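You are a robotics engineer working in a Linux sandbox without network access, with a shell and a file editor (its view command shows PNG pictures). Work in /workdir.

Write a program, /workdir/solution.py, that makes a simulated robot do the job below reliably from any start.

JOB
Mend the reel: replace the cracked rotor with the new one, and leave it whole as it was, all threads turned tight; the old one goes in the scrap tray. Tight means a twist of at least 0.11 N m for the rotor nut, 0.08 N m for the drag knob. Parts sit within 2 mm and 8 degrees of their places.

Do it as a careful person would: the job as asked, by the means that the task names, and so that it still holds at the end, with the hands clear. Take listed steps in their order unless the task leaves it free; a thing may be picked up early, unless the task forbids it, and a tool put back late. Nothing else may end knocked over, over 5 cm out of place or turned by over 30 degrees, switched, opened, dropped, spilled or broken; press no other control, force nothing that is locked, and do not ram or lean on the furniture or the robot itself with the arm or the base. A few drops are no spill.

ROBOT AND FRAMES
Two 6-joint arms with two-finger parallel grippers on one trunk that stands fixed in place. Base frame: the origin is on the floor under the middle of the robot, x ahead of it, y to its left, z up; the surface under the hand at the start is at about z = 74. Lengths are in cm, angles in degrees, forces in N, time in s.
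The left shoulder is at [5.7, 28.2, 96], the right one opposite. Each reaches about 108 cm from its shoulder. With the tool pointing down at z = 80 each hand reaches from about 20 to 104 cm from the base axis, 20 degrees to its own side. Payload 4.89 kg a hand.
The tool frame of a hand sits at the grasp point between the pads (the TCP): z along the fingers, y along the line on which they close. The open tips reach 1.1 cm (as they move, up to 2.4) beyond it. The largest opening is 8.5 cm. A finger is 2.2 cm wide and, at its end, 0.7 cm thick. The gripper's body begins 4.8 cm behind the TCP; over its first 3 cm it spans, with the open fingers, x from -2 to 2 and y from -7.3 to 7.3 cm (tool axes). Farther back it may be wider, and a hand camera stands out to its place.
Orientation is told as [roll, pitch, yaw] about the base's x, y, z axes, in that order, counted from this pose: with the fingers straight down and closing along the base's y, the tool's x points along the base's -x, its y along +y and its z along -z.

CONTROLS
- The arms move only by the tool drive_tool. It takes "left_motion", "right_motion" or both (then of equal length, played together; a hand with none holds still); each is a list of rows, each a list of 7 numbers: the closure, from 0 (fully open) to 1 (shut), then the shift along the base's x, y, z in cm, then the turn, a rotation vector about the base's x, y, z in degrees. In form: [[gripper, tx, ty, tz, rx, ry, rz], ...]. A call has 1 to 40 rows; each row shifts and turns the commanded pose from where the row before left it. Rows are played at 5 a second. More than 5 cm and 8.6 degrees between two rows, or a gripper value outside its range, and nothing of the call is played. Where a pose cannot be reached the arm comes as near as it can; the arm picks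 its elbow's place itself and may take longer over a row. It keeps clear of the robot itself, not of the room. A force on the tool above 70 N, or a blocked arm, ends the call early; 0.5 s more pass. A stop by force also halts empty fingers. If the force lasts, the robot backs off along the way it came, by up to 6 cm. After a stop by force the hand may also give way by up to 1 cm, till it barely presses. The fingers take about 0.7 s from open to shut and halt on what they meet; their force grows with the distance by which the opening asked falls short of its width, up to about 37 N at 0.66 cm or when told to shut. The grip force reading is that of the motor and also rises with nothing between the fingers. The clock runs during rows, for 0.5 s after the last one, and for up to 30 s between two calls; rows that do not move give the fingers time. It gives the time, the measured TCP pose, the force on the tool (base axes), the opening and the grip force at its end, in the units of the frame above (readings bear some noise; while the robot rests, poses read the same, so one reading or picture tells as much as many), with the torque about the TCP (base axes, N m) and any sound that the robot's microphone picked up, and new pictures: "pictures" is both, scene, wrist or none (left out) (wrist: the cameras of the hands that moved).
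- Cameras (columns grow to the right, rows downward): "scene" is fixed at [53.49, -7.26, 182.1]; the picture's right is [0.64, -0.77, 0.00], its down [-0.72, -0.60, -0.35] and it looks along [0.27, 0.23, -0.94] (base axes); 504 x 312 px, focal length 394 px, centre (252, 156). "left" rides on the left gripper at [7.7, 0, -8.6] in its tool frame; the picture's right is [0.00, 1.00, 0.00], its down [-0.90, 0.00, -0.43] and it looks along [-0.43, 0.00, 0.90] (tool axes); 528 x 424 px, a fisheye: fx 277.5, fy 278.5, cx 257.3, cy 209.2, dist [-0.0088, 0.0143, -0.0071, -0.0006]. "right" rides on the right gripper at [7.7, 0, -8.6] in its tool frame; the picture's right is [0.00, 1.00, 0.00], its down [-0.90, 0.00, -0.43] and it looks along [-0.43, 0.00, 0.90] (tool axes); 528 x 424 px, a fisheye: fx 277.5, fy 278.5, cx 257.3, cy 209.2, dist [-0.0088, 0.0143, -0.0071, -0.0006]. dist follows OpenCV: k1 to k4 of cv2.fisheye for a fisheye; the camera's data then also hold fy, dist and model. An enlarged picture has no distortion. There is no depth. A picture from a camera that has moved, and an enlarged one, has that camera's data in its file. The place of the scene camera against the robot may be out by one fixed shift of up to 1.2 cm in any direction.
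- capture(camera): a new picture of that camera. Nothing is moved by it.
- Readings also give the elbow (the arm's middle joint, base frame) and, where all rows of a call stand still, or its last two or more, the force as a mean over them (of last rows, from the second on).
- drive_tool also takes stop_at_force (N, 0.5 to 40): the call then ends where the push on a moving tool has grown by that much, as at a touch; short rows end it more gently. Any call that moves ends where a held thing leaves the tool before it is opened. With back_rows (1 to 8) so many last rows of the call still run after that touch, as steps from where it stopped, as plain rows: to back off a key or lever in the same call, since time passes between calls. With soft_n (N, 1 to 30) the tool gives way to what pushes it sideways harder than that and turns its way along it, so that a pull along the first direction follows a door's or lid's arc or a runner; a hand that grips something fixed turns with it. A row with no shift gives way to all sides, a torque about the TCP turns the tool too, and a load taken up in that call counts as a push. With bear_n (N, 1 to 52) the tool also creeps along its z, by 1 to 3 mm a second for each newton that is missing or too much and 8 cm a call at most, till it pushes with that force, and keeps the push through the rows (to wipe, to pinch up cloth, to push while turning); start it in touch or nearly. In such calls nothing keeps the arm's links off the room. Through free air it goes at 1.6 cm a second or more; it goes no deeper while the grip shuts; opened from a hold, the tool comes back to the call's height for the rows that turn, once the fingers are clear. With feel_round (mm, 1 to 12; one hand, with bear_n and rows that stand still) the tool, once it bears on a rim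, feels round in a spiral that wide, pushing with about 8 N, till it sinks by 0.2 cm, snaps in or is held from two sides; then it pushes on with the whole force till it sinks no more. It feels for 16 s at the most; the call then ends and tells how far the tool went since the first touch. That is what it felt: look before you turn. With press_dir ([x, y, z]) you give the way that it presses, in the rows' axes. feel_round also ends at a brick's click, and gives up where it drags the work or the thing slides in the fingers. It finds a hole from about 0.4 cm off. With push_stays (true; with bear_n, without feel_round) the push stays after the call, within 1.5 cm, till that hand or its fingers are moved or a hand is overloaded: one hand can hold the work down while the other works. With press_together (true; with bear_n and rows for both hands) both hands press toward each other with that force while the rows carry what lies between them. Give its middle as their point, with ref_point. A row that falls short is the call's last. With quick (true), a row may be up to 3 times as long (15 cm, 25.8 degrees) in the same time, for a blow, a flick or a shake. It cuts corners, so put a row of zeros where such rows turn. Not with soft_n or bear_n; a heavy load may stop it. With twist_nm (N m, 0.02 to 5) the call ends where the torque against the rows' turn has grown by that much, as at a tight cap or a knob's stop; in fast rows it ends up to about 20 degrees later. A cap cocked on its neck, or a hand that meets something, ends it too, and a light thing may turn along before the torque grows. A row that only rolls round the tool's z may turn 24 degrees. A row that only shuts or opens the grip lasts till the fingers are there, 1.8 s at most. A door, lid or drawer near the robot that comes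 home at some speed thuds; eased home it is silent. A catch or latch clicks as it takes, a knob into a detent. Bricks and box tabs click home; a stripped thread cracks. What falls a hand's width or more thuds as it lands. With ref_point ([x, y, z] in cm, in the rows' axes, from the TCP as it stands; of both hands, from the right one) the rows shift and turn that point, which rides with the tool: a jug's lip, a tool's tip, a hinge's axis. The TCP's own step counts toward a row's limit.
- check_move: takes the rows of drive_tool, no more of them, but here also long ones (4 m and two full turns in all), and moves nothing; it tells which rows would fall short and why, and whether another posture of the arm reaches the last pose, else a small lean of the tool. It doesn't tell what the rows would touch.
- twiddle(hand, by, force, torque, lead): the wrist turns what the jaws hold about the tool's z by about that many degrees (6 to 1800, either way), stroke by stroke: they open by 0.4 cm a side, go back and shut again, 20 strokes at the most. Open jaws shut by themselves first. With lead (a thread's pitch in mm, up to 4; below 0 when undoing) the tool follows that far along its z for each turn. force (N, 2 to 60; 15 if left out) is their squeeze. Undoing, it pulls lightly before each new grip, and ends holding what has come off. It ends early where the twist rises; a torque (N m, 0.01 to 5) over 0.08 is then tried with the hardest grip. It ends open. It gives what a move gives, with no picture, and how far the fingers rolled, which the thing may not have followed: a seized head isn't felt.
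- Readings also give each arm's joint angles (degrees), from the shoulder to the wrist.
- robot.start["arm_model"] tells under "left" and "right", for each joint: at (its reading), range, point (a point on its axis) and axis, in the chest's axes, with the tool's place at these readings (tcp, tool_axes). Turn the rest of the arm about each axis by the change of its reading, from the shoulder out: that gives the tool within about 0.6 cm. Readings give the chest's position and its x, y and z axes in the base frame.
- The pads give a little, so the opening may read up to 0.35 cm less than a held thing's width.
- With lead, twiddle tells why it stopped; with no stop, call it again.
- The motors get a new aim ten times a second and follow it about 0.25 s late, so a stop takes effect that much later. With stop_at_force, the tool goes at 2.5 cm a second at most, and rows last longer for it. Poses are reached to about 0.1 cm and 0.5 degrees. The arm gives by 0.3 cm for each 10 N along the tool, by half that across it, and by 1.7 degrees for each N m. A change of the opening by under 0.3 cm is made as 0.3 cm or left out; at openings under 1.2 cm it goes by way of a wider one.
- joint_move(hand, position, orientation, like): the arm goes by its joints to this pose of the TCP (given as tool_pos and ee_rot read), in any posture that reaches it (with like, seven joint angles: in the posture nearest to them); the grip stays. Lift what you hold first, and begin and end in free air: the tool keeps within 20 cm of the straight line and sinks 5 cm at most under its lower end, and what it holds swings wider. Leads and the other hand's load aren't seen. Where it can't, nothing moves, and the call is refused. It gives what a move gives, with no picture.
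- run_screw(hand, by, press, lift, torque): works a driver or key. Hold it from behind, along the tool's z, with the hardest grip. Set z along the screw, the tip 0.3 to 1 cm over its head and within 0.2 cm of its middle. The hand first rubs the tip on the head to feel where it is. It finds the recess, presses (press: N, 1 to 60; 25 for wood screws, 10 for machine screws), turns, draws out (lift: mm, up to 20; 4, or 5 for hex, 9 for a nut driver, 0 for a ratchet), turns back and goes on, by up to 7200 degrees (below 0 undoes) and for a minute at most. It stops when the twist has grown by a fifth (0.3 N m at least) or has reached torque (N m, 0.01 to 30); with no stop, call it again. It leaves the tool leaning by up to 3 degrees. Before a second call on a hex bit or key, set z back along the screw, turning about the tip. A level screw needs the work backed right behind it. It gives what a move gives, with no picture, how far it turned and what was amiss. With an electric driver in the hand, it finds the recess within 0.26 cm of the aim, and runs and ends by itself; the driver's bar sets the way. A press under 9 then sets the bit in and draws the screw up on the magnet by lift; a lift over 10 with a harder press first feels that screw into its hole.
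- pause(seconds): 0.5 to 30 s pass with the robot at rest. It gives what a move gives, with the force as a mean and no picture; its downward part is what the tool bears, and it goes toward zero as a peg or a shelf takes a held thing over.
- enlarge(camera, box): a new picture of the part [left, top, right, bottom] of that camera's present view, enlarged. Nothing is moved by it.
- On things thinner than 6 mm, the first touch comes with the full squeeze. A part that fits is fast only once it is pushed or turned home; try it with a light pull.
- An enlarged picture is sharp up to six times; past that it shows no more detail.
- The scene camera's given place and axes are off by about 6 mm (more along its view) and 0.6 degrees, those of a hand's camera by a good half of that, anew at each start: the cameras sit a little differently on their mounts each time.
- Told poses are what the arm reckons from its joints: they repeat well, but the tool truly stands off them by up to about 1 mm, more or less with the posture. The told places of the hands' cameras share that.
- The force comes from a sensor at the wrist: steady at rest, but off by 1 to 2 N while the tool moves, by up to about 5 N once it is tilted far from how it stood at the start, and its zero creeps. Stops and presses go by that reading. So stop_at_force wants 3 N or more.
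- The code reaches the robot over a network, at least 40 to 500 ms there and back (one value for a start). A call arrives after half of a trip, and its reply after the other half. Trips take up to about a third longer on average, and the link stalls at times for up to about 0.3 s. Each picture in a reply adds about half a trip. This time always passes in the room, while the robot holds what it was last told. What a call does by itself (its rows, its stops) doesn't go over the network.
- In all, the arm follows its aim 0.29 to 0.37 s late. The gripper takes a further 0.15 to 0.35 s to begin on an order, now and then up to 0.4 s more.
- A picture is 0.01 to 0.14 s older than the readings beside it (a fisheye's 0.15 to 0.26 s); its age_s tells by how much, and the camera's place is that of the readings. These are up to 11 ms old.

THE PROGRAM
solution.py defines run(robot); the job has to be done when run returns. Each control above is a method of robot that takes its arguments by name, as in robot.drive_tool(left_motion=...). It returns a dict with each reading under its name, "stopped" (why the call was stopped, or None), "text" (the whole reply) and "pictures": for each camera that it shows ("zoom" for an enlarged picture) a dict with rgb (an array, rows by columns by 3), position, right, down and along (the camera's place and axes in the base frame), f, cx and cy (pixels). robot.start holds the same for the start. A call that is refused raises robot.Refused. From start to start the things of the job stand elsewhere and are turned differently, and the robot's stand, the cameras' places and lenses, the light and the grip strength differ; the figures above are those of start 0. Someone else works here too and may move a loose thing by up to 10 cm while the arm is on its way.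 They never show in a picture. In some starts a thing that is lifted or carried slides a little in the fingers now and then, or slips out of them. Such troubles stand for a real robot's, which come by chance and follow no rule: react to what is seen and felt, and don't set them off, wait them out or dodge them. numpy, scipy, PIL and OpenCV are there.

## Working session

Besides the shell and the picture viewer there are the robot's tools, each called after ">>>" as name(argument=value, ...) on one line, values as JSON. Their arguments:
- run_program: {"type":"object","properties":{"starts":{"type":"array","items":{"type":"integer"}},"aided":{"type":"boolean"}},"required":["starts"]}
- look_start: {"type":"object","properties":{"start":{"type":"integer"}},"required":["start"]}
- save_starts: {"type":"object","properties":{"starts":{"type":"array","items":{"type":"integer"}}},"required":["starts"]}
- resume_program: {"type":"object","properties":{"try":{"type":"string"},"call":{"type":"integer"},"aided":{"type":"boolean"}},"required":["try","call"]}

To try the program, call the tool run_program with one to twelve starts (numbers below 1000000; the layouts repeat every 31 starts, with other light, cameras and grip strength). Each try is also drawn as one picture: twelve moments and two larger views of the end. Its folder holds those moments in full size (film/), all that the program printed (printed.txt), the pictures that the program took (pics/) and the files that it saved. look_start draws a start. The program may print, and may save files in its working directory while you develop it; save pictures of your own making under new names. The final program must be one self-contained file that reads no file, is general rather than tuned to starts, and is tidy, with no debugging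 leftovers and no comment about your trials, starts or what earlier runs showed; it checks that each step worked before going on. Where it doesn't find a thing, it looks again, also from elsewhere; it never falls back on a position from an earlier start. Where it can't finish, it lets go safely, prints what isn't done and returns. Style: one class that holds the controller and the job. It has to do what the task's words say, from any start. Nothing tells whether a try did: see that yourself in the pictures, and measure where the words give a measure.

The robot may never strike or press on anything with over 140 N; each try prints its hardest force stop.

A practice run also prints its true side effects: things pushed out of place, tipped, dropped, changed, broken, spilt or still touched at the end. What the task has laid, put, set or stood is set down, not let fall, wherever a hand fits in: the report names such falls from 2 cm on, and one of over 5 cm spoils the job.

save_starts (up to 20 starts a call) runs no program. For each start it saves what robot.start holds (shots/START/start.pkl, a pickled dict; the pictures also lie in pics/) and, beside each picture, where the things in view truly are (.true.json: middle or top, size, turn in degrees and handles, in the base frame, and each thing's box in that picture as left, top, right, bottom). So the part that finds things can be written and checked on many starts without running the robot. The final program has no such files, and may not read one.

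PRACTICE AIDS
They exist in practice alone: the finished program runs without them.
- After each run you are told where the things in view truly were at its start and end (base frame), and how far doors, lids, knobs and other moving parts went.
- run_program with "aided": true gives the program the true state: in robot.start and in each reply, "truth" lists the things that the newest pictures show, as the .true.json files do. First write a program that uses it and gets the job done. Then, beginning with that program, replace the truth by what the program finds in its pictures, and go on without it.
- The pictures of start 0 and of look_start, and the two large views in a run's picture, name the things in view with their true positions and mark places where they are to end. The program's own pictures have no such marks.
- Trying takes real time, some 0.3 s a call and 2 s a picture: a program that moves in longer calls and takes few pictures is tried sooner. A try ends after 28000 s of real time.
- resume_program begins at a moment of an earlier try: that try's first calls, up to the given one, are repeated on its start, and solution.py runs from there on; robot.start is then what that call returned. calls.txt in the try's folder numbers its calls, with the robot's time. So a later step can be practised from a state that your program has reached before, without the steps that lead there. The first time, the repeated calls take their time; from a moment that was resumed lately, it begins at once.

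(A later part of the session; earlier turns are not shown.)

>>> run_program(starts=[62,64,66,67,68,69,71,73,75,76,77,79], aided=true)

```text
start 62: the program ran to its end; ended at 859 s after 411 calls; force stops 0; side effects: none; picture: runs/018_start62/film.png
truly, at the start (base frame, cm): rotor middle [88.2, 21.9, 77.1], turned 13.0 degrees; spool middle [82.0, 15.0, 89.2], turned -90.0 degrees; drag knob middle [82.0, 15.0, 93.7], turned -90.0 degrees; cracked rotor middle [80.7, 15.0, 86.3], turned -90.0 degrees; scrap top [89.0, -13.4, 74.4], turned -119.0 degrees
truly, at the end (base frame, cm): rotor middle [55.0, 5.2, 77.1], turned 85.0 degrees; click wheel middle [82.0, 15.0, 89.0], turned -90.0 degrees; spool spacer middle [64.2, 7.9, 74.5], turned 10.0 degrees; spool middle [64.8, 23.7, 77.1], turned 78.0 degrees; rotor nut middle [82.0, 15.0, 87.7], turned -90.0 degrees; drag knob middle [56.7, 15.6, 75.2], turned 177.0 degrees; cracked rotor middle [80.7, 15.0, 86.3], turned -90.0 degrees; scrap top [89.0, -13.4, 74.4], turned -119.0 degrees; leaflet middle [115.8, 22.1, 87.3], turned -88.0 degrees; scrap tray middle [89.0, -13.4, 75.5], turned -119.0 degrees
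drag knob out0.5: ok 19s tilt 0
drag knob in0.3: ok 92s tilt 0
spool tumble: ok 90s tilt 0
spool tumble: ok 93s tilt 0
spool spacer out0.4: ok 79s tilt 0
spool spacer in0.7: ok 83s tilt 0
new rotor -: ok 80s tilt 0
new rotor in0.2: ok 7s tilt 0
sim time 858.1 calls 411

start 64: the program ran to its end; ended at 843 s after 379 calls; force stops 0; side effects: none; picture: runs/018_start64/film.png
truly, at the start (base frame, cm): rotor middle [88.0, 20.9, 77.1], turned -132.0 degrees; spool middle [82.0, 5.0, 89.2], turned -90.0 degrees; drag knob middle [82.0, 5.0, 93.7], turned -90.0 degrees; cracked rotor middle [80.7, 5.0, 86.3], turned -90.0 degrees; scrap top [75.1, -15.5, 74.4], turned -104.0 degrees
truly, at the end (base frame, cm): rotor middle [101.8, 22.7, 77.4], turned 46.0 degrees; click wheel middle [82.0, 5.0, 89.0], turned -90.0 degrees; spool spacer middle [82.0, 5.0, 90.0], turned -91.0 degrees; spool middle [54.0, -7.7, 77.1], turned -11.0 degrees; rotor nut middle [82.0, 5.0, 87.7], turned -90.0 degrees; drag knob middle [61.1, 11.0, 75.2], turned 165.0 degrees; cracked rotor middle [80.7, 4.8, 86.3], turned -84.0 degrees; scrap top [75.1, -15.5, 74.4], turned -104.0 degrees; scrap tray middle [75.1, -15.5, 75.5], turned -104.0 degrees; leaflet middle [111.9, -8.1, 87.3], turned -98.0 degrees
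drag knob out0.8: ok 83s tilt 0
drag knob tumble: ok 250s tilt 0
spool out0.1: ok 85s tilt 0
spool in0.9: ok 163s tilt 0
new rotor in1.0: ok 5s tilt 99
sim time 841.7 calls 379

start 66: the program ran to its end; ended at 936 s after 407 calls; force stops 0; side effects: none; picture: runs/018_start66/film.png
truly, at the start (base frame, cm): rotor middle [87.4, 13.2, 77.1], turned 63.0 degrees; spool middle [82.0, 5.0, 89.2], turned -90.0 degrees; drag knob middle [82.0, 5.0, 93.7], turned -90.0 degrees; cracked rotor middle [80.7, 5.0, 86.3], turned -90.0 degrees; scrap top [80.4, -24.3, 74.4], turned -92.0 degrees
truly, at the end (base frame, cm): rotor middle [95.9, 25.3, 77.1], turned 79.0 degrees; click wheel middle [53.5, 1.6, 74.4], turned 12.0 degrees; spool spacer middle [39.8, 11.7, 74.5], turned 154.0 degrees; spool middle [58.3, -8.6, 77.1], turned -156.0 degrees; rotor nut middle [54.2, 10.6, 74.5], turned 54.0 degrees; drag knob middle [62.8, 5.4, 75.2], turned 14.0 degrees; cracked rotor middle [80.7, 4.8, 86.3], turned -85.0 degrees; scrap top [80.4, -24.3, 74.4], turned -92.0 degrees
drag knob out0.3: ok 88s tilt 0
spool tumble: ok 18s tilt 0
spool spacer tumble: ok 18s tilt 0
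spool spacer tumble: ok 19s tilt 0
new rotor in0.1:  rotor lies where the hand can't take it 105s tilt 0 at [95.9, 25.3, 77.1]
click wheel tumble: ok 138s tilt 0
rotor nut tumble: ok 137s tilt 0
sim time 935.6 calls 407

start 67: the program ran to its end; ended at 920 s after 498 calls; force stops 0; side effects: none; picture: runs/018_start67/film.png
truly, at the start (base frame, cm): rotor middle [86.2, 30.4, 77.1], turned -24.0 degrees; spool middle [82.0, -5.0, 89.2], turned -90.0 degrees; drag knob middle [82.0, -5.0, 93.7], turned -90.0 degrees; cracked rotor middle [80.7, -5.0, 86.3], turned -90.0 degrees; scrap top [64.0, -24.7, 74.4], turned -114.0 degrees
truly, at the end (base frame, cm): rotor middle [69.5, 13.5, 77.1], turned -30.0 degrees; click wheel middle [65.1, -8.1, 74.4], turned -82.0 degrees; spool spacer middle [62.5, -15.5, 74.5], turned -92.0 degrees; spool middle [53.1, 0.1, 77.1], turned 2.0 degrees; rotor nut middle [69.3, -1.5, 74.5], turned 14.0 degrees; drag knob middle [50.1, -14.7, 75.2], turned 27.0 degrees; cracked rotor middle [80.7, -5.0, 86.3], turned -90.0 degrees; scrap top [64.0, -24.7, 74.4], turned -114.0 degrees; scrap tray middle [64.0, -24.7, 75.5], turned -114.0 degrees; leaflet middle [103.0, -10.3, 87.3], turned -106.0 degrees
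drag knob out0.7: ok 69s tilt 0
drag knob tumble: ok 15s tilt 0
spool tumble: ok 75s tilt 0
spool spacer out0.0: the spool spacer can't be found 195s tilt 0 at [62.5, -15.5, 74.5]
new rotor tumble: ok 126s tilt 0
new rotor in0.5: ok 15s tilt 0
click wheel out0.9: ok 15s tilt 0
rotor nut out0.8: ok 16s tilt 0
sim time 920.3 calls 498

start 68: the program ran to its end; ended at 827 s after 433 calls; force stops 0; side effects: rl spacer on the floor; rl spool on the floor; picture: runs/018_start68/film.png
truly, at the start (base frame, cm): rotor middle [72.0, 29.7, 77.1], turned -29.0 degrees; spool middle [82.0, 5.0, 89.2], turned -90.0 degrees; drag knob middle [82.0, 5.0, 93.7], turned -90.0 degrees; cracked rotor middle [80.7, 5.0, 86.3], turned -90.0 degrees; scrap top [85.0, -21.0, 74.4], turned -77.0 degrees
truly, at the end (base frame, cm): rotor middle [72.0, 29.7, 77.1], turned -29.0 degrees; click wheel middle [56.2, 8.5, 74.4], turned -42.0 degrees; rotor nut middle [82.0, 5.0, 87.7], turned -90.0 degrees; drag knob middle [59.2, -0.7, 75.2], turned 134.0 degrees; cracked rotor middle [80.8, 5.0, 86.3], turned -90.0 degrees; scrap top [85.0, -21.0, 74.4], turned -77.0 degrees; scrap tray middle [85.0, -21.0, 75.5], turned -77.0 degrees
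drag knob out0.8: ok 76s tilt 0
drag knob -: ok 15s tilt 0
spool out0.4: cap 245s tilt 180 at [33.7, 17.0, 3.1]
spool spacer out0.2: the spool spacer can't be found 160s tilt 90 at [-86.5, -68.7, 0.8]
click wheel out0.9: ok 130s tilt 0
sim time 826.9 calls 433

start 69: the program ran to its end; ended at 989 s after 431 calls; force stops 0; side effects: none; picture: runs/018_start69/film.png
truly, at the start (base frame, cm): rotor middle [77.4, 12.7, 77.1], turned -19.0 degrees; spool middle [82.0, -5.0, 89.2], turned -90.0 degrees; drag knob middle [82.0, -5.0, 93.7], turned -90.0 degrees; cracked rotor middle [80.7, -5.0, 86.3], turned -90.0 degrees; scrap top [66.4, -26.7, 74.4], turned -56.0 degrees
truly, at the end (base frame, cm): 
drag knob tumble: ok 20s tilt 0
spool tumble: ok 167s tilt 0
new rotor tumble: ok 173s tilt 0
new rotor tumble: ok 19s tilt 0
spool spacer out0.5: ok 20s tilt 0
click wheel out0.3: cap 251s
sim time 988.3 calls 431

start 71: the program ran to its end; ended at 894 s after 435 calls; force stops 0; side effects: none; picture: runs/018_start71/film.png
truly, at the start (base frame, cm): rotor middle [69.5, 34.8, 77.1], turned -35.0 degrees; spool middle [82.0, 10.0, 89.2], turned -90.0 degrees; drag knob middle [82.0, 10.0, 93.7], turned -90.0 degrees; cracked rotor middle [80.7, 10.0, 86.3], turned -90.0 degrees; scrap top [75.1, -17.9, 74.4], turned -103.0 degrees; scrap tray middle [75.1, -17.9, 75.5], turned -103.0 degrees
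truly, at the end (base frame, cm): rotor middle [67.3, 30.1, 77.1], turned -118.0 degrees; click wheel middle [54.0, 14.1, 74.4], turned 14.0 degrees; spool spacer middle [60.4, 19.5, 74.5], turned 108.0 degrees; spool middle [54.3, 3.3, 77.1], turned 102.0 degrees; rotor nut middle [82.0, 10.0, 87.7], turned -90.0 degrees; drag knob middle [64.6, 7.7, 75.2], turned 75.0 degrees; cracked rotor middle [80.7, 10.0, 86.3], turned -89.0 degrees; scrap top [75.1, -17.9, 74.4], turned -103.0 degrees
drag knob out0.6: ok 18s tilt 0
spool out0.4: ok 155s tilt 0
spool spacer out0.0: ok 129s tilt 0
spool spacer in0.3: ok 128s tilt 0
click wheel tumble: ok 125s tilt 0
new rotor in0.6: ok 83s tilt 0
sim time 894.1 calls 435

start 73: the program ran to its end; ended at 1006 s after 543 calls; force stops 0; side effects: none; picture: runs/018_start73/film.png
truly, at the start (base frame, cm): rotor middle [77.0, 41.9, 77.1], turned 150.0 degrees; spool middle [82.0, 5.0, 89.2], turned -90.0 degrees; drag knob middle [82.0, 5.0, 93.7], turned -90.0 degrees; cracked rotor middle [80.7, 5.0, 86.3], turned -90.0 degrees; scrap top [83.5, -27.9, 74.4], turned -123.0 degrees
truly, at the end (base frame, cm): rotor middle [57.2, 15.5, 77.1], turned 178.0 degrees; click wheel middle [49.6, -2.1, 74.4], turned 101.0 degrees; spool spacer middle [47.8, 5.1, 74.5], turned 1.0 degrees; spool middle [60.1, 1.3, 77.1], turned 167.0 degrees; rotor nut middle [66.9, -6.9, 74.5], turned -80.0 degrees; drag knob middle [61.5, 10.3, 75.2], turned 5.0 degrees; cracked rotor middle [80.7, 5.0, 86.3], turned -90.0 degrees; scrap top [83.5, -27.9, 74.4], turned -123.0 degrees; scrap tray middle [83.5, -27.9, 75.5], turned -123.0 degrees; leaflet middle [111.1, -6.7, 87.3], turned -82.0 degrees
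drag knob tumble: ok 71s tilt 0
spool tumble: ok 82s tilt 0
spool spacer out0.9: ok 16s tilt 0
click wheel tumble: ok 122s tilt 0
click wheel in0.2: ok 165s tilt 0
new rotor in0.6: ok 17s tilt 0
new rotor tumble: ok 15s tilt 0
rotor nut out0.9: ok 124s tilt 0
sim time 1005.5 calls 543

start 75: the program ran to its end; ended at 851 s after 447 calls; force stops 0; side effects: none; picture: runs/018_start75/film.png
truly, at the start (base frame, cm): rotor middle [79.5, 26.1, 77.1], turned -8.0 degrees; spool middle [82.0, 15.0, 89.2], turned -90.0 degrees; drag knob middle [82.0, 15.0, 93.7], turned -90.0 degrees; cracked rotor middle [80.7, 15.0, 86.3], turned -90.0 degrees; scrap top [85.4, -18.1, 74.4], turned -87.0 degrees
truly, at the end (base frame, cm): rotor middle [85.7, 2.2, 77.4], turned 110.0 degrees; click wheel middle [59.1, 1.2, 74.4], turned 136.0 degrees; spool spacer middle [52.8, 15.7, 74.5], turned 26.0 degrees; spool middle [57.5, 24.7, 77.1], turned 3.0 degrees; rotor nut middle [82.0, 15.0, 87.7], turned -90.0 degrees; drag knob middle [61.8, 14.0, 75.2], turned 44.0 degrees; cracked rotor middle [80.7, 15.0, 86.3], turned -90.0 degrees; scrap top [85.4, -18.1, 74.4], turned -87.0 degrees; scrap tray middle [85.4, -18.1, 75.5], turned -87.0 degrees
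new rotor tumble:  rotor lies where the hand can't take it 185s tilt 99 at [85.7, 2.2, 77.4]
drag knob out0.8: ok 16s tilt 0
drag knob tumble: ok 70s tilt 0
spool tumble: ok 76s tilt 0
spool spacer out0.2: ok 75s tilt 0
click wheel tumble: ok 151s tilt 0
sim time 850.6 calls 447

start 76: the program ran to its end; ended at 1023 s after 546 calls; force stops 0; side effects: rl spacer on the floor; picture: runs/018_start76/film.png
truly, at the start (base frame, cm): rotor middle [80.8, 17.2, 77.1], turned -148.0 degrees; spool middle [82.0, -5.0, 89.2], turned -90.0 degrees; drag knob middle [82.0, -5.0, 93.7], turned -90.0 degrees; cracked rotor middle [80.7, -5.0, 86.3], turned -90.0 degrees; scrap top [75.2, -35.7, 74.4], turned -76.0 degrees
truly, at the end (base frame, cm): rotor middle [81.9, 16.6, 77.1], turned -142.0 degrees; click wheel middle [82.0, -5.0, 89.0], turned -89.0 degrees; spool middle [53.9, -7.7, 77.1], turned -36.0 degrees; rotor nut middle [82.0, -5.0, 87.7], turned -90.0 degrees; drag knob middle [61.4, 0.4, 75.2], turned 89.0 degrees; cracked rotor middle [80.7, -5.0, 86.3], turned -90.0 degrees; scrap top [75.2, -35.7, 74.4], turned -76.0 degrees; leaflet middle [105.7, 5.7, 87.3], turned -80.0 degrees
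drag knob out0.4: ok 124s tilt 0
drag knob in0.1: ok 22s tilt 0
spool out0.7: ok 162s tilt 0
spool in0.0: ok 192s tilt 0
new rotor in1.0: ok 15s tilt 0
spool spacer out0.1: the spool spacer can't be found 234s tilt 180 at [23.1, -85.3, 0.5]
sim time 1022.8 calls 546

start 77: the program ran to its end; ended at 849 s after 474 calls; force stops 0; side effects: rl spacer on the floor; picture: runs/018_start77/film.png
truly, at the start (base frame, cm): rotor middle [81.1, 32.7, 77.1], turned -46.0 degrees; spool middle [82.0, 5.0, 89.2], turned -90.0 degrees; drag knob middle [82.0, 5.0, 93.7], turned -90.0 degrees; cracked rotor middle [80.7, 5.0, 86.3], turned -90.0 degrees; scrap top [72.2, -15.9, 74.4], turned -123.0 degrees; scrap tray middle [72.2, -15.9, 75.5], turned -123.0 degrees
truly, at the end (base frame, cm): rotor middle [74.2, -1.7, 77.4], turned -91.0 degrees; click wheel middle [82.0, 5.0, 89.0], turned -90.0 degrees; spool middle [58.8, 14.1, 77.1], turned -21.0 degrees; rotor nut middle [82.0, 5.0, 87.7], turned -90.0 degrees; drag knob middle [55.9, 34.3, 75.2], turned -112.0 degrees; cracked rotor middle [80.7, 5.0, 86.3], turned -89.0 degrees; scrap top [72.4, -16.1, 74.4], turned -124.0 degrees; scrap tray middle [72.4, -16.1, 75.5], turned -124.0 degrees
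drag knob out0.1: ok 130s tilt 0
drag knob in0.0: ok 24s tilt 0
spool out0.6: ok 81s tilt 0
spool in0.1: ok 81s tilt 0
new rotor tumble: ok 15s tilt 0
new rotor in0.7: ok 6s tilt 99
spool spacer out0.1: the spool spacer can't be found 244s tilt 0 at [29.3, 23.1, 0.5]
sim time 849.3 calls 474

start 79: the program ran to its end; ended at 900 s after 402 calls; force stops 0; side effects: none; picture: runs/018_start79/film.png
truly, at the start (base frame, cm): rotor middle [77.0, 31.6, 77.1], turned -142.0 degrees; spool middle [82.0, 5.0, 89.2], turned -90.0 degrees; drag knob middle [82.0, 5.0, 93.7], turned -90.0 degrees; cracked rotor middle [80.7, 5.0, 86.3], turned -90.0 degrees; scrap top [73.3, -25.1, 74.4], turned -76.0 degrees; scrap tray middle [73.3, -25.1, 75.5], turned -76.0 degrees
truly, at the end (base frame, cm): rotor middle [77.0, 31.6, 77.1], turned -142.0 degrees; click wheel middle [82.0, 5.0, 89.0], turned -90.0 degrees; spool spacer middle [76.9, 8.5, 74.8], turned 23.0 degrees; spool middle [61.0, 14.2, 77.1], turned -145.0 degrees; rotor nut middle [82.0, 5.0, 87.7], turned -90.0 degrees; drag knob middle [74.8, 10.1, 75.2], turned 153.0 degrees; cracked rotor middle [80.7, 5.0, 86.3], turned -91.0 degrees; scrap top [73.3, -25.1, 74.4], turned -76.0 degrees
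drag knob out0.7: cap 263s tilt 143 at [74.8, 10.1, 75.2]
spool out0.2: ok 165s tilt 0
spool spacer out1.0: ok 18s tilt 0
spool spacer in0.7: cap 246s tilt 90 at [76.9, 8.5, 74.8]
sim time 899.5 calls 402
```

```bash
cd /workdir; ls; ls dev runs | head -150; wc -l dev/reel.py; cat dev/mk.sh dev/ex.sh dev/lg.sh
```

```text
__pycache__
dev
pics
runs
shots
solution.py
start0
dev:
__pycache__
bak
col0.py
common.py
e1.py
e2.py
e3.py
e4.py
e5.py
e6.py
e7.py
e8.py
ex.pkl
ex.sh
fit0.py
fit1.py
fr.py
lay.py
lg.sh
m.png
m2.png
mk.sh
mk2.py
mkdata.py
mont.py
poses.pkl
poses2.pkl
pv.py
reel.py
samples.pkl
scenes0.png
scenes1.png
sv.py
t1.py
t10.py
t11.py
t12.py
t13.py
t14.py
t15.py
t16.py
t17.py
t18.py
t2.py
t3.py
t4.py
t5.py
t6.py
t7.py
t8.py
t9.py
t9b.py
tf.py
tp.py
tr.py
vis.py
wrap.py
x1.py
x2.py
x3.py
x4.py
x5.py
x6.py

runs:
002_start1
003_start1
004_start1
005_start1
006_start1
007_start1
008_start1
009_start1
010_start0
010_start3
010_start4
010_start8
011_start1
011_start3
012_start5
012_start8
013_start0
013_start4
013_start8
014_start31
014_start32
014_start33
014_start34
014_start35
014_start37
014_start39
014_start40
014_start41
014_start42
014_start43
014_start44
015_start31
015_start32
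015_start33
015_start34
015_start35
015_start36
015_start37
015_start38
015_start39
015_start40
015_start41
015_start42
016_start0
017_start1
017_start10
017_start12
017_start16
017_start3
017_start8
018_start62
018_start64
018_start66
018_start67
018_start68
018_start69
018_start71
018_start73
018_start75
018_start76
018_start77
018_start79
1255 dev/reel.py
#!/bin/bash
# mk.sh clean | mk.sh dev [extra.py]
cd /workdir
if [ "$1" = clean ]; then cp dev/reel.py solution.py; else cat dev/reel.py dev/wrap.py $2 > solution.py; fi
python3 -m py_compile solution.py && echo built
#!/bin/bash
# ex.sh run t0 t1 : the gist of recoveries
awk -v a=$2 -v b=$3 '$1>=a && $1<=b' /workdir/runs/$1/log.txt | grep -E "TUMBLED|RESULT|< fit_lying|< examine|< take_leaning|< set_down_leaning|upside_down|Error" | sed -E -e 's/\(\(pic,pic,pic\),[a-z ]+,/(/' -e 's/cpu[0-9.]+//' -e 's/, /,/g' -e 's/ +/ /g' -e 's/,(belt|hang)=[^a-z]*([,}])/\2/g' -e 's/ at[0-9.]+$//' -e 's/TRUE/T/' | cut -c1-${W:-180} | head -${N:-50}
#!/bin/bash
# lg.sh run t0 t1 [all]
awk -v a=$2 -v b=$3 '$1>=a && $1<=b' /workdir/runs/$1/log.txt | sed -E -e 's/hardest press of[^|]*(\| )?//' -e 's/stops so far[^|]*(\| )?//' | grep -v -E "enlarge|capture|grasp_yaw|sight_held|< fit \(|< reaches|> spot|< spot" | { if [ -z "$4" ]; then grep -E -v "^ *[0-9.]+ +#[0-9]+ ([lr] n.* g[0-9.]+ ?$|check)"; else cat; fi; } | sed -E -e 's/: the force on the tool changed.*/ FORCE/' -e 's/: the held thing left.*/ LEFT/' -e 's/: the torque grew.*/ TWIST/' -e 's/TRUE/T/g' -e "s/\{'stop_at_force': ([0-9.]+)\}/sf\1/" -e 's/ cpu[0-9.]+//' -e 's/, /,/g' -e 's/ +/ /g' -e 's/stopped in row/stop/' -e 's/\((left|right) hand\)//' -e 's/\(pic,/(/' -e 's/ Mz[-0-9.]+//' | cut -c1-${W:-170} | head -${N:-60}
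```

```bash
cd /workdir; sed -n 1,420p dev/reel.py
```

```text
"""Replaces the cracked rotor of a fishing reel that stands upright in a jig.

The drag knob, spool, spacer, click wheel and rotor nut come off and are laid
aside, the cracked rotor goes in the scrap tray, and the reel is built up again
on the new rotor. Things are found by their edges in the hand cameras' pictures.
A part that slips from the fingers is looked for and, if need be, stood up again.
Lengths are in cm, angles in degrees, forces in N and torques in N m.
"""
from itertools import chain, product
from types import SimpleNamespace

import cv2
import numpy as np
from scipy.optimize import least_squares
from scipy.spatial.transform import Rotation

# The parts.
#   seat: height of the foot over the table when on the reel
#   radius: of all that belongs to the part
#   width, grip, opening: where it is gripped from above, the TCP's height over the foot, the fingers' gap round it
#   mouth: height of the bore's lower end
#   torque: to which its thread is turned
#   rims: radius, height and half the arc that a camera above sees of each round edge
#   profile, wires: radius and height along the outline of its round body, and its other edges
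#   belts: lowest and highest level and width of each band by which it can be gripped; a rotor's widest is its arms
#   rests: tilt and spin in which it can lie
#   steady: the tilt from which it still falls back on its foot
#   bore: a ring's inner radius, where the chamfer is twice as wide below as on top
ROTOR_ARMS = [((-0.75, y, 0.4), (-0.75, y, 5.4), (-0.4, y, 6.2), (0.4, y, 6.2), (0.75, y, 5.4), (0.75, y, 0.4),
               (-0.75, y, 0.4)) for y in (-3.9, -3.2, 3.2, 3.9)]
ROTOR_BAIL = [(0.33 + 4.6 * np.cos(a), 4.2 * np.sin(a), 5.3 + 0.2 * np.cos(a)) for a in np.linspace(-1.5, 1.5, 25)]
ROTOR_HINGES = [((-0.5, y, 5.7), (-0.5, y, 4.9), (0.5, y, 4.9), (1.5, 1.07 * y, 5.3)) for y in (-4.2, 4.2)]
KNOB_BAR = [((-1.45, y, 1.4), (-1.45, y, 2.35), (1.45, y, 2.35), (1.45, y, 1.4)) for y in (-0.33, 0.33)]
ROTOR = dict(
    seat=9.2, height=6.25, radius=5.3, width=4.2, grip=5.6, opening=5.4, mouth=0.0, torque=0.0,
    rims=((2.1, 3.85, 180), (1.96, 4.0, 180), (0.58, 4.0, 180)),
    profile=((0.58, 0), (2.6, 0), (2.6, 0.85), (2.1, 1.32), (2.08, 3.98), (0.58, 4)),
    wires=(*ROTOR_ARMS, *ROTOR_HINGES, ROTOR_BAIL),
    belts=((0.05, 0.85, 5.2), (1.5, 3.85, 4.2), (1.2, 3.0, 7.8)), steady=40, bore=None,
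    rests=((0, 0), (68, 31), (68, -31), (97, 166), (97, -166), (87, 90), (87, -90), (175, 180)))
RING = dict(mouth=0.0, wires=(), rests=((0, 0), (90, 0)), steady=58)
PARTS = {
    "drag knob": dict(
        colours=("black", "grey"), seat=18.5, height=2.4, radius=1.9, width=3.8, grip=2.4, opening=5.0, mouth=0.0, torque=0.2,
        rims=((1.78, 1.4, 180), (1.9, 1.2, 70), (1.9, 0.03, 70)),
        profile=((0.45, 0), (1.88, 0), (1.88, 1.25), (1.75, 1.4), (0.4, 1.4)), wires=KNOB_BAR,
        belts=((0.05, 1.2, 3.8),), steady=64, bore=None,
        rests=((0, 0), (90, 0), (90, 45), (90, 90), (90, 135), (107, 0), (143, 90), (180, 0))),
    "spool": dict(
        colours=("gold", "green", "grey", "black"), seat=12.1, height=6.25, radius=2.8, width=5.45, grip=6.1, opening=7.0, mouth=4.4, torque=0.0,
        rims=((2.75, 6.17, 180), (2.68, 6.25, 180), (0.34, 6.25, 180), (2.75, 6.0, 70)),
        profile=((2.4, 0), (2.65, 0), (2.65, 1.7), (2.33, 2.3), (2.33, 6), (2.75, 6), (2.75, 6.22), (0.34, 6.25)),
        wires=(), belts=((0.1, 1.7, 5.3), (2.5, 5.8, 4.7), (6.0, 6.25, 5.5)), steady=36, bore=None,
        rests=((0, 0), (90, 0), (180, 0))),
    "spool spacer": dict(
        RING, colours=("red",), seat=15.45, height=1.02, radius=0.8, width=1.6, grip=2.62, opening=3.0, torque=0.0,
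        rims=((0.8, 0.96, 180), (0.74, 1.02, 180), (0.41, 1.02, 180), (0.35, 0.96, 180), (0.8, 0.05, 70)),
        profile=((0.42, 0), (0.79, 0), (0.79, 1.02), (0.42, 1.02)), belts=((0.05, 0.97, 1.6),), bore=0.35),
    "click wheel": dict(
        RING, colours=("steel",), seat=14.5, height=0.95, radius=1.2, width=2.3, grip=2.52, opening=3.5, torque=0.0,
        rims=((1.13, 0.95, 180), (0.41, 0.95, 180), (0.35, 0.89, 180)),
        profile=((0.42, 0), (1.15, 0), (1.15, 0.95), (0.42, 0.95)), belts=((0.02, 0.93, 2.3),), bore=0.35),
    "rotor nut": dict(
        RING, colours=("gold",), seat=13.2, height=1.0, radius=1.25, width=2.4, grip=2.55, opening=3.4, torque=0.25,
        rims=((1.2, 1.0, 180), (0.6, 1.0, 180), (0.54, 0.94, 180)),
        profile=((0.6, 0), (1.22, 0), (1.22, 1), (0.6, 1)), belts=((0.03, 0.97, 2.45),), bore=0.54),
    "cracked rotor": dict(ROTOR, colours=("grey",)),
    "new rotor": dict(ROTOR, colours=("black",)),
}
# The spool with the knob on it, by which the whole reel is found.
REEL_TOP = dict(name="reel", radius=2.8, height=8.8, colours=("gold",),
                rims=((2.75, 6.17, 180), (2.68, 6.25, 180), (2.75, 6.0, 70), (1.78, 7.8, 180), (1.9, 6.43, 70)))
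# The jig as upright cylinders: place toward the bail and to its left, radius, lowest and highest level.
JIG = ((0, 0, 0.5, 0, 19.4), (0, 0, 3.2, 3, 9.2), (-5, 0, 1.5, 0, 8.2), (-8.9, 0, 1.4, 0, 12.6),
       (0, -4, 1.2, 4, 7), (3, -5, 1.2, 2, 5.5), (5, -7.6, 2.4, 1, 4),
       (-0.5, 0, 4.8, 0, 0.6), (-6, 0, 5, 0, 0.6), *((x, y, 1.2, 0, 1.1) for x in (2.7, -9.9) for y in (-3.7, 3.7)))
# The hand's body and camera as balls, with the fingers down and no yaw: place from the TCP, radius.
HAND = ((0, 2, 6.8, 2), (0, -2, 6.8, 2), (0, 0, 9.5, 4), (0, 0, 14, 4.3), (0, 0, 19, 4.5), (0, 0, 24.2, 6),
        (-4.5, 0, 10, 2.5), (-7.7, 0, 8.6, 2.4))
# The camera's view of what lies between the fingers, in the same way.
SIGHT = ((-2, 0, 0.5, 0.5), (-3, 0, 3.5, 0.8), (-4.5, 0, 3.5, 0.5))

TABLE = 74.0            # rough height of the table; measured by touch before the work
SHAFT_TIP = 19.4        # over the table
THREAD_LENGTH = 0.6
LEAD = 0.1 / 360        # of both threads, for each degree
TRAY_SIDE, TRAY_FLOOR, TRAY_HEIGHT = 14.0, 0.4, 3.0
FULL_OPENING = 8.5
FINGERTIP = 2.35        # how far the shut fingers reach beyond the TCP
PAD_WIDTH, PAD_LENGTH = 2.2, 3.7
PITCHES = np.arange(-45.0, 55.0, 3.0)       # at which the camera and the wrist stay off the table
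WRIST_LIMIT = 165.0
BACK_OF_TABLE = 94.0    # where the leaflet stands
GOOD_MATCH, FAIR_MATCH = 0.31, 0.17
TRIES = 8

SIDES = {"left": 1, "right": -1}
PARKING = (48, 46, 36)                                          # x, y to the hand's side, height
LOOKOUTS = ((68, 25, 36, -15), (64, 2, 34, -15), (58, 38, 30, -10), (52, 10, 30, 0))    # the same and pitch
CELL = 0.25
GRID = np.stack(np.meshgrid(np.arange(38, 100, CELL), np.arange(-58, 58, CELL), indexing="ij"), -1)
UP = np.array([0.0, 0.0, 1.0])


class ReelRepair:
    """Drives the robot, one hand at a time, through the whole repair."""

    def __init__(self, robot):
        self.robot = robot
        self.state = robot.start
        self.parts = [SimpleNamespace(name=name, place=None, heading=0.0, home=0.0, up=UP, on_reel=False,
                                      skin=self.skin(shape["profile"], shape["wires"]), **shape)
                      for name, shape in PARTS.items()]
        *self.stack, self.old_rotor, self.new_rotor = self.parts
        self.table = TABLE
        self.axis = self.tray = self.worker = self.held = self.hold = self.wood = None
        self.bare = np.zeros(GRID.shape[:2], bool)
        self.rows = []
        self.aim, self.opening, self.camera, self.camera_error = {}, {}, {}, {}
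        for self.hand in SIDES:
            self.aim[self.hand] = self.pose()
            self.opening[self.hand] = FULL_OPENING
            self.camera[self.hand] = self.carried(robot.start["pictures"][self.hand], *self.tool_frame(inverse=True))
            self.map_table(robot.start["pictures"][self.hand])

    # ---- Geometry ----

    @staticmethod
    def rotation(angles):
        return Rotation.from_euler("xyz", angles, degrees=True)

    @staticmethod
    def wrapped(angle):
        return (angle + 180) % 360 - 180

    @staticmethod
    def distance(points, point):
        """Distance as seen from above."""
        return np.linalg.norm(np.asarray(points)[..., :2] - np.asarray(point)[..., :2], axis=-1)

    @staticmethod
    def carried(picture, shift, turn):
        """The picture with its camera turned and shifted."""
        axes = {key: turn @ picture[key] for key in ("right", "down", "along")}
        return dict(picture, position=shift + turn @ picture["position"], **axes)

    @staticmethod
    def project(picture, points):
        """Columns and rows at which the points show."""
        rays = points - picture["position"]
        x, y, z = rays @ picture["right"], rays @ picture["down"], rays @ picture["along"]
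        if picture.get("model") == "fisheye":
            radius = np.hypot(x, y) + 1e-9
            angle = np.arctan2(radius, z)
            scale = angle * np.polyval([*picture["dist"][::-1], 1], angle ** 2) / radius
        else:
            scale = 1 / z
        return np.stack([picture["cx"] + picture["f"] * scale * x,
                         picture["cy"] + picture.get("fy", picture["f"]) * scale * y], -1)

    @staticmethod
    def skin(profile, wires):
        """Points on a part with the direction of the edge, the normals of its two faces and whether it is smooth."""
        profile = np.array(profile, float)
        slopes = np.diff(profile, axis=0)
        normals = slopes[:, ::-1] * (1, -1) / np.linalg.norm(slopes, axis=1, keepdims=True)
        section = [((r, 0, h), (0, 1, 0), (a[0], 0, a[1]), (b[0], 0, b[1]))
                   for (r, h), a, b in zip(profile, [normals[0], *normals], [*normals, normals[-1]])]
        corners = len(section)
        for start, slope, (out, up) in zip(profile, slopes, normals):
            if slope[1] > 0.8:
                section += [((r, 0, h), (-up, 0, out), (out, 0, up), (out, 0, up))
                            for r, h in np.linspace(start, start + slope, int(2 * slope[1]) + 3)[1:-1]]
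        turns = Rotation.from_rotvec(np.outer(np.arange(0, 360, 15), UP), degrees=True).as_matrix()
        samples = list(np.einsum("tij,skj->stki", turns, section).reshape(-1, 4, 3))
        smooth = [index >= corners * len(turns) for index in range(len(samples))]
        for wire in map(np.array, wires):
            for start, slope in zip(wire, np.diff(wire, axis=0)):
                length = np.linalg.norm(slope)
                for point in np.linspace(start, start + slope, max(int(2 * length), 1) + 2)[1:-1]:
                    samples.append((point, slope / length, UP, -UP))
                    smooth.append(False)
        points, tangents, *normals = np.moveaxis(np.array(samples), 1, 0)
        return SimpleNamespace(points=points, tangents=tangents, normals=np.array(normals), smooth=np.array(smooth))

    @staticmethod
    def fingertip(opening):
        """How far the fingers reach beyond the TCP at this opening."""
        return np.sqrt(5.7 ** 2 - (opening / 2 - 0.63) ** 2) - 3.3

    def hand_balls(self, *openings):
        """The hand as balls, like HAND, with its fingers at all of these openings."""
        balls = list(HAND)
        for opening, side in ((opening, side) for opening in openings for side in (-1, 1)):
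            inner, tip = opening / 2, -self.fingertip(opening)
            balls += [(x, side * (inner + 0.35), tip + z, 0.35) for x in (-0.75, 0, 0.75) for z in (0.35, 1.3, 2.3, 3.3)]
            balls += [(x, side * (inner + y), tip, 0) for x in (-PAD_WIDTH / 2, PAD_WIDTH / 2) for y in (0, 0.7)]
            balls += [(x, side * (inner + 1.35), tip + 4.9, 1.2) for x in (-0.6, 0.6)]
            balls += [(0, side * max(inner + 1.05, 4.3), 6.8, 2)]
        return np.array(balls, float)

    def backed(self, pose, distance):
        """The pose drawn back along the fingers."""
        return np.r_[pose[:3] + self.rotation(pose[3:]).apply(distance * UP), pose[3:]]

    # ---- Readings ----

    def read(self, name):
        return np.array(self.state[f"{self.hand}_{name}"], float)

    def wrist(self):
        """Angle of the last joint, counted anticlockwise from above."""
        return SIDES[self.hand] * self.read("joint angles")[6]

    def pose(self):
        """Position, roll, pitch and yaw of the tool; the yaw runs on with the wrist."""
        roll, pitch, yaw = self.read("ee_rot")
        return np.array([*self.read("tool_pos"), roll, pitch, self.wrist() + self.wrapped(yaw - self.wrist())])

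    def tool_frame(self, inverse=False):
        pose = self.pose()
        axes = self.rotation(pose[3:]).as_matrix() @ np.diag([-1.0, 1.0, -1.0])
        return (-axes.T @ pose[:3], axes.T) if inverse else (pose[:3], axes)

    def grips(self, width):
        return abs(self.read("width") - width) < 0.4

    def holds(self):
        return self.held is not None and self.grips(self.hold.width)

    def shoulder(self, hand):
        return np.add(self.robot.start["chest position"], self.robot.start["arm_model"][hand]["point"][0])

    def spare_reach(self, hand, xy, z):
        """How much farther the hand could reach at this height with its fingers down."""
        shoulder = self.shoulder(hand)
        return 88.4 - 0.225 * (z - shoulder[2]) - self.distance(xy, shoulder)

    # ---- Motion ----

    def rows_to(self, start, goal, step, turn):
        """The rows of a straight move from one pose to another."""
        change = goal - start
        count = int(max(np.linalg.norm(change[:3]) / step, np.linalg.norm(change[3:]) / turn)) + 1
        attitudes = self.rotation(np.linspace(start[3:], goal[3:], count + 1))
        closure = 1 - self.opening[self.hand] / FULL_OPENING
        return [np.r_[closure, change[:3] / count, rotation_vector].round(5).tolist()
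                for rotation_vector in (attitudes[1:] * attitudes[:-1].inv()).as_rotvec(degrees=True)]

    def reaches(self, poses):
        """Whether the arm can go through these poses in turn."""
        poses = [self.aim[self.hand], *poses]
        rows = [row for start, goal in zip(poses, poses[1:]) for row in self.rows_to(start, goal, 100, 60)]
        return "fall short" not in self.robot.check_move(**{f"{self.hand}_motion": rows})["text"]

    def plan(self, xy=None, z=None, yaw=None, lean=(0.0, 0.0), opening=None, step=4.5, turn=8.0):
        """Queues the rows of a straight move; one with a new xy also sets the tool's roll and pitch."""
        start = self.aim[self.hand]
        goal = start.copy()
        if xy is not None:
            goal[:2], goal[3:5] = xy[:2], lean
        goal[2] = start[2] if z is None else z
        goal[5] = start[5] if yaw is None else yaw
        if opening is not None:
            self.opening[self.hand] = min(opening, FULL_OPENING)
        self.rows += self.rows_to(start, goal, step, turn)
        self.aim[self.hand] = goal

    def plan_roll(self, angle, lead=0.0, turn=23.8):
        aim = self.aim[self.hand]
        self.plan(z=aim[2] + lead * angle, yaw=aim[5] + angle, turn=turn if np.hypot(*aim[3:5]) < 2 else min(turn, 8))

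    def play(self, rest=0, **options):
        """Plays the queued rows and then some still ones; False if that ended early or fell short."""
        for _ in range(rest):
            self.plan()
        rows, self.rows = self.rows, []
        for first in range(0, len(rows), 40):
            self.state = self.robot.drive_tool(**{f"{self.hand}_motion": rows[first:first + 40]}, **options)
            if self.state["stopped"]:
                break
        pose, aim = self.pose(), self.aim[self.hand]
        askew = (self.rotation(pose[3:]) * self.rotation(aim[3:]).inv()).magnitude()
        if self.state["stopped"] or np.linalg.norm(pose[:3] - aim[:3]) > 1.0 or np.degrees(askew) > 6.0:
            self.aim[self.hand] = pose
            return False
        return True

    def move(self, rest=0, **goal):
        self.plan(**goal)
        return self.play(rest)

    def feel(self, z, force=4.0):
        """Goes straight up or down with care; True if the hand met something on the way."""
        self.aim[self.hand][2] = self.pose()[2]
        self.plan(z=z, step=0.5)
        return not self.play(stop_at_force=force)

    def creep(self, pose, force=4.0):
        """Goes straight to the pose with care; False if the hand met something on the way."""
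        self.aim[self.hand] = self.pose()
        self.plan(pose, pose[2], pose[5], pose[3:5], step=0.5, turn=2.0)
        return self.play(stop_at_force=force)

    def hover(self, xy, z):
        """Comes to rest with the measured TCP right over xy."""
        if not self.move(xy=xy, z=z + 0.3, step=3.0):
            return False
        self.aim[self.hand][:3] = self.pose()[:3]
        return self.move(xy=xy, z=z, rest=1)

    def cruise_height(self, xy):
        """The TCP's height for a free passage: over the loose parts, and over the reel when near it."""
        hang = self.hold.hang if self.held else FINGERTIP
        high = self.table + max(SHAFT_TIP + 0.8 + hang, 24.0)
        low = self.table + (8.0 + hang if self.held else 16.0)
        return high if self.axis is None else np.interp(self.distance(xy, self.axis), (14, 24), (high, low))

    def travel(self, xy, yaw=0.0, z=0.0, pitch=0.0, opening=None):
        """Rises and crosses over to xy, ending at z or at the cruise height, whichever is higher."""
        height = self.cruise_height(self.aim[self.hand])
        if self.aim[self.hand][2] < height - 0.2 and not self.move(z=height):
            return False
        start = self.aim[self.hand]
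        if abs(yaw - start[5]) > 45 and abs(start[4]) < 1 and self.distance(start, self.axis) > 14:
            self.plan_roll(yaw - start[5])
            start = self.aim[self.hand]
        goal = np.array([xy[0], xy[1], max(z, self.cruise_height(xy)), 0.0, pitch, yaw])
        if np.abs(goal - start).max() < 0.3 and opening in (None, self.opening[self.hand]):
            return self.play()
        count = int(max(np.linalg.norm(goal[:3] - start[:3]) / 3.5, abs(yaw - start[5]) / 7.5)) + 1
        for pose in np.linspace(start, goal, count + 1)[1:]:
            self.plan(pose[:2], max(pose[2], self.cruise_height(pose)), pose[5], (0.0, pose[4]), opening)
        return self.play(rest=1)

    def park(self):
        x, y, height = PARKING
        self.travel((x, SIDES[self.hand] * y), z=self.table + height)

    def use(self, hand):
        """Changes hands; the idle one gets out of the way."""
        if hand != self.hand:
            self.park()
            self.hand = hand

    # ---- Pictures ----

    def corrected(self, picture):
        """The picture with the measured error of the camera's mount taken out."""
        error = self.camera_error.get(self.hand, np.zeros(6))
        axes = self.tool_frame()[1]
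        turn = Rotation.from_rotvec(axes @ error[3:], degrees=True).as_matrix()
        return self.carried(picture, picture["position"] + axes @ error[:3] - turn @ picture["position"], turn)

    def close_up(self, point, radius):
        """An enlarged picture of what lies within the radius of the point."""
        camera = self.corrected(self.carried(self.camera[self.hand], *self.tool_frame()))
        size = np.array(camera["rgb"].shape[1::-1])
        half = np.clip(camera["f"] * radius / np.linalg.norm(point - camera["position"]), 44, 170)
        centre = np.clip(self.project(camera, point), half, size - half)
        box = np.r_[centre - half, centre + half].astype(int).tolist()
        return self.corrected(self.robot.enlarge(camera=self.hand, box=box)["pictures"]["zoom"])

    def scan(self):
        """A wide picture; with an empty hand it also renews the map of the bare table."""
        picture = self.corrected(self.robot.capture(camera=self.hand)["pictures"][self.hand])
        if not self.held:
            self.map_table(picture)
        return picture

    def map_table(self, picture):
        colours = self.colours(picture, self.table)
        wood = cv2.morphologyEx(colours["wood"].astype(np.uint8), cv2.MORPH_CLOSE, np.ones((5, 5), np.uint8))
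        self.bare[colours["seen"]] = wood[colours["seen"]]

    def tints(self, rgb):
        """Masks of the colours that things have, judged against the table's wood."""
        levels = np.log((rgb + 4.0) / (self.wood + 4.0))
        red, blue, light = levels[..., 0] - levels[..., 1], levels[..., 2] - levels[..., 1], levels[..., 1]
        cool = blue - red > 0.11
        brown = ~cool & (red < 0.15) & (blue > -0.2) & (light < 0.7)
        wood, green = brown & (light > -0.9), (red < -0.2) & (blue < 0.15)
        return dict(wood=wood, brown=brown, green=green, red=red > 0.4, gold=(blue < -0.3) & (red < 0.4),
                    black=cool & ~green & (light < -0.5), grey=cool & ~green & (light > -0.6),
                    steel=~wood & ~green & (red < 0.1))

    def colours(self, picture, z):
        """Masks over GRID of the colours that a wide picture shows at this height."""
        self.wood = np.median(picture["rgb"][:200, 100:430].reshape(-1, 3), axis=0)
        pixels = self.project(picture, np.dstack([GRID, np.full(GRID.shape[:2], z)]))
        column, row = pixels[..., 0] - picture["cx"], pixels[..., 1] - picture["cy"]
        seen = (np.hypot(column, row) < 1.02 * picture["f"]) & (np.abs(column) < 250) & (row > -200) & (row < 40)
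        masks = self.tints(cv2.remap(picture["rgb"], pixels.astype(np.float32), None, cv2.INTER_LINEAR))
        return dict({name: mask & seen for name, mask in masks.items()}, seen=seen)

    # ---- Matching shapes ----

    def match(self, picture, points, tangents, blur, weights=None):
        """How well the picture's edges run along each set of points, from -1 to 1."""
        middle = points.reshape(-1, 3).mean(axis=0)
        sigma = max(0.8, blur * picture["f"] / np.linalg.norm(middle - picture["position"]))
        image = cv2.GaussianBlur(np.sqrt(picture["rgb"].astype(np.float32) / 255), (0, 0), sigma)
        across, down = (0.31 * sigma * cv2.Sobel(image, -1, *order) for order in ((1, 0), (0, 1)))
        xx, yy, xy = (across * across).sum(2), (down * down).sum(2), (across * down).sum(2)
        strength = np.sqrt(xx + yy) + 1e-6
        field = np.dstack([xx - yy, 2 * xy]) / (strength * (strength + 0.06))[..., None]
        pixels = self.project(picture, points)
        u, v = np.moveaxis(self.project(picture, points + 0.01 * tangents) - pixels, -1, 0)
        edges = cv2.remap(field.astype(np.float32), pixels.astype(np.float32), None, cv2.INTER_LINEAR)
        agreement = (edges[..., 0] * (v * v - u * u) - edges[..., 1] * 2 * u * v) / (u * u + v * v + 1e-12)
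        return np.average(agreement, axis=-1, weights=weights)

    @staticmethod
    def rim_points(rims, ray, spacing=7.5):
        """Points and tangents on the rims of an upright part that is seen along the ray."""
        points, tangents = [], []
        for radius, height, arc in rims:
            angles = np.arctan2(-ray[1], -ray[0]) + np.radians(np.arange(spacing / 2 - arc, arc, spacing))
            points.append(np.c_[radius * np.cos(angles), radius * np.sin(angles), np.full(len(angles), height)])
            tangents.append(np.c_[-np.sin(angles), np.cos(angles), np.zeros(len(angles))])
```

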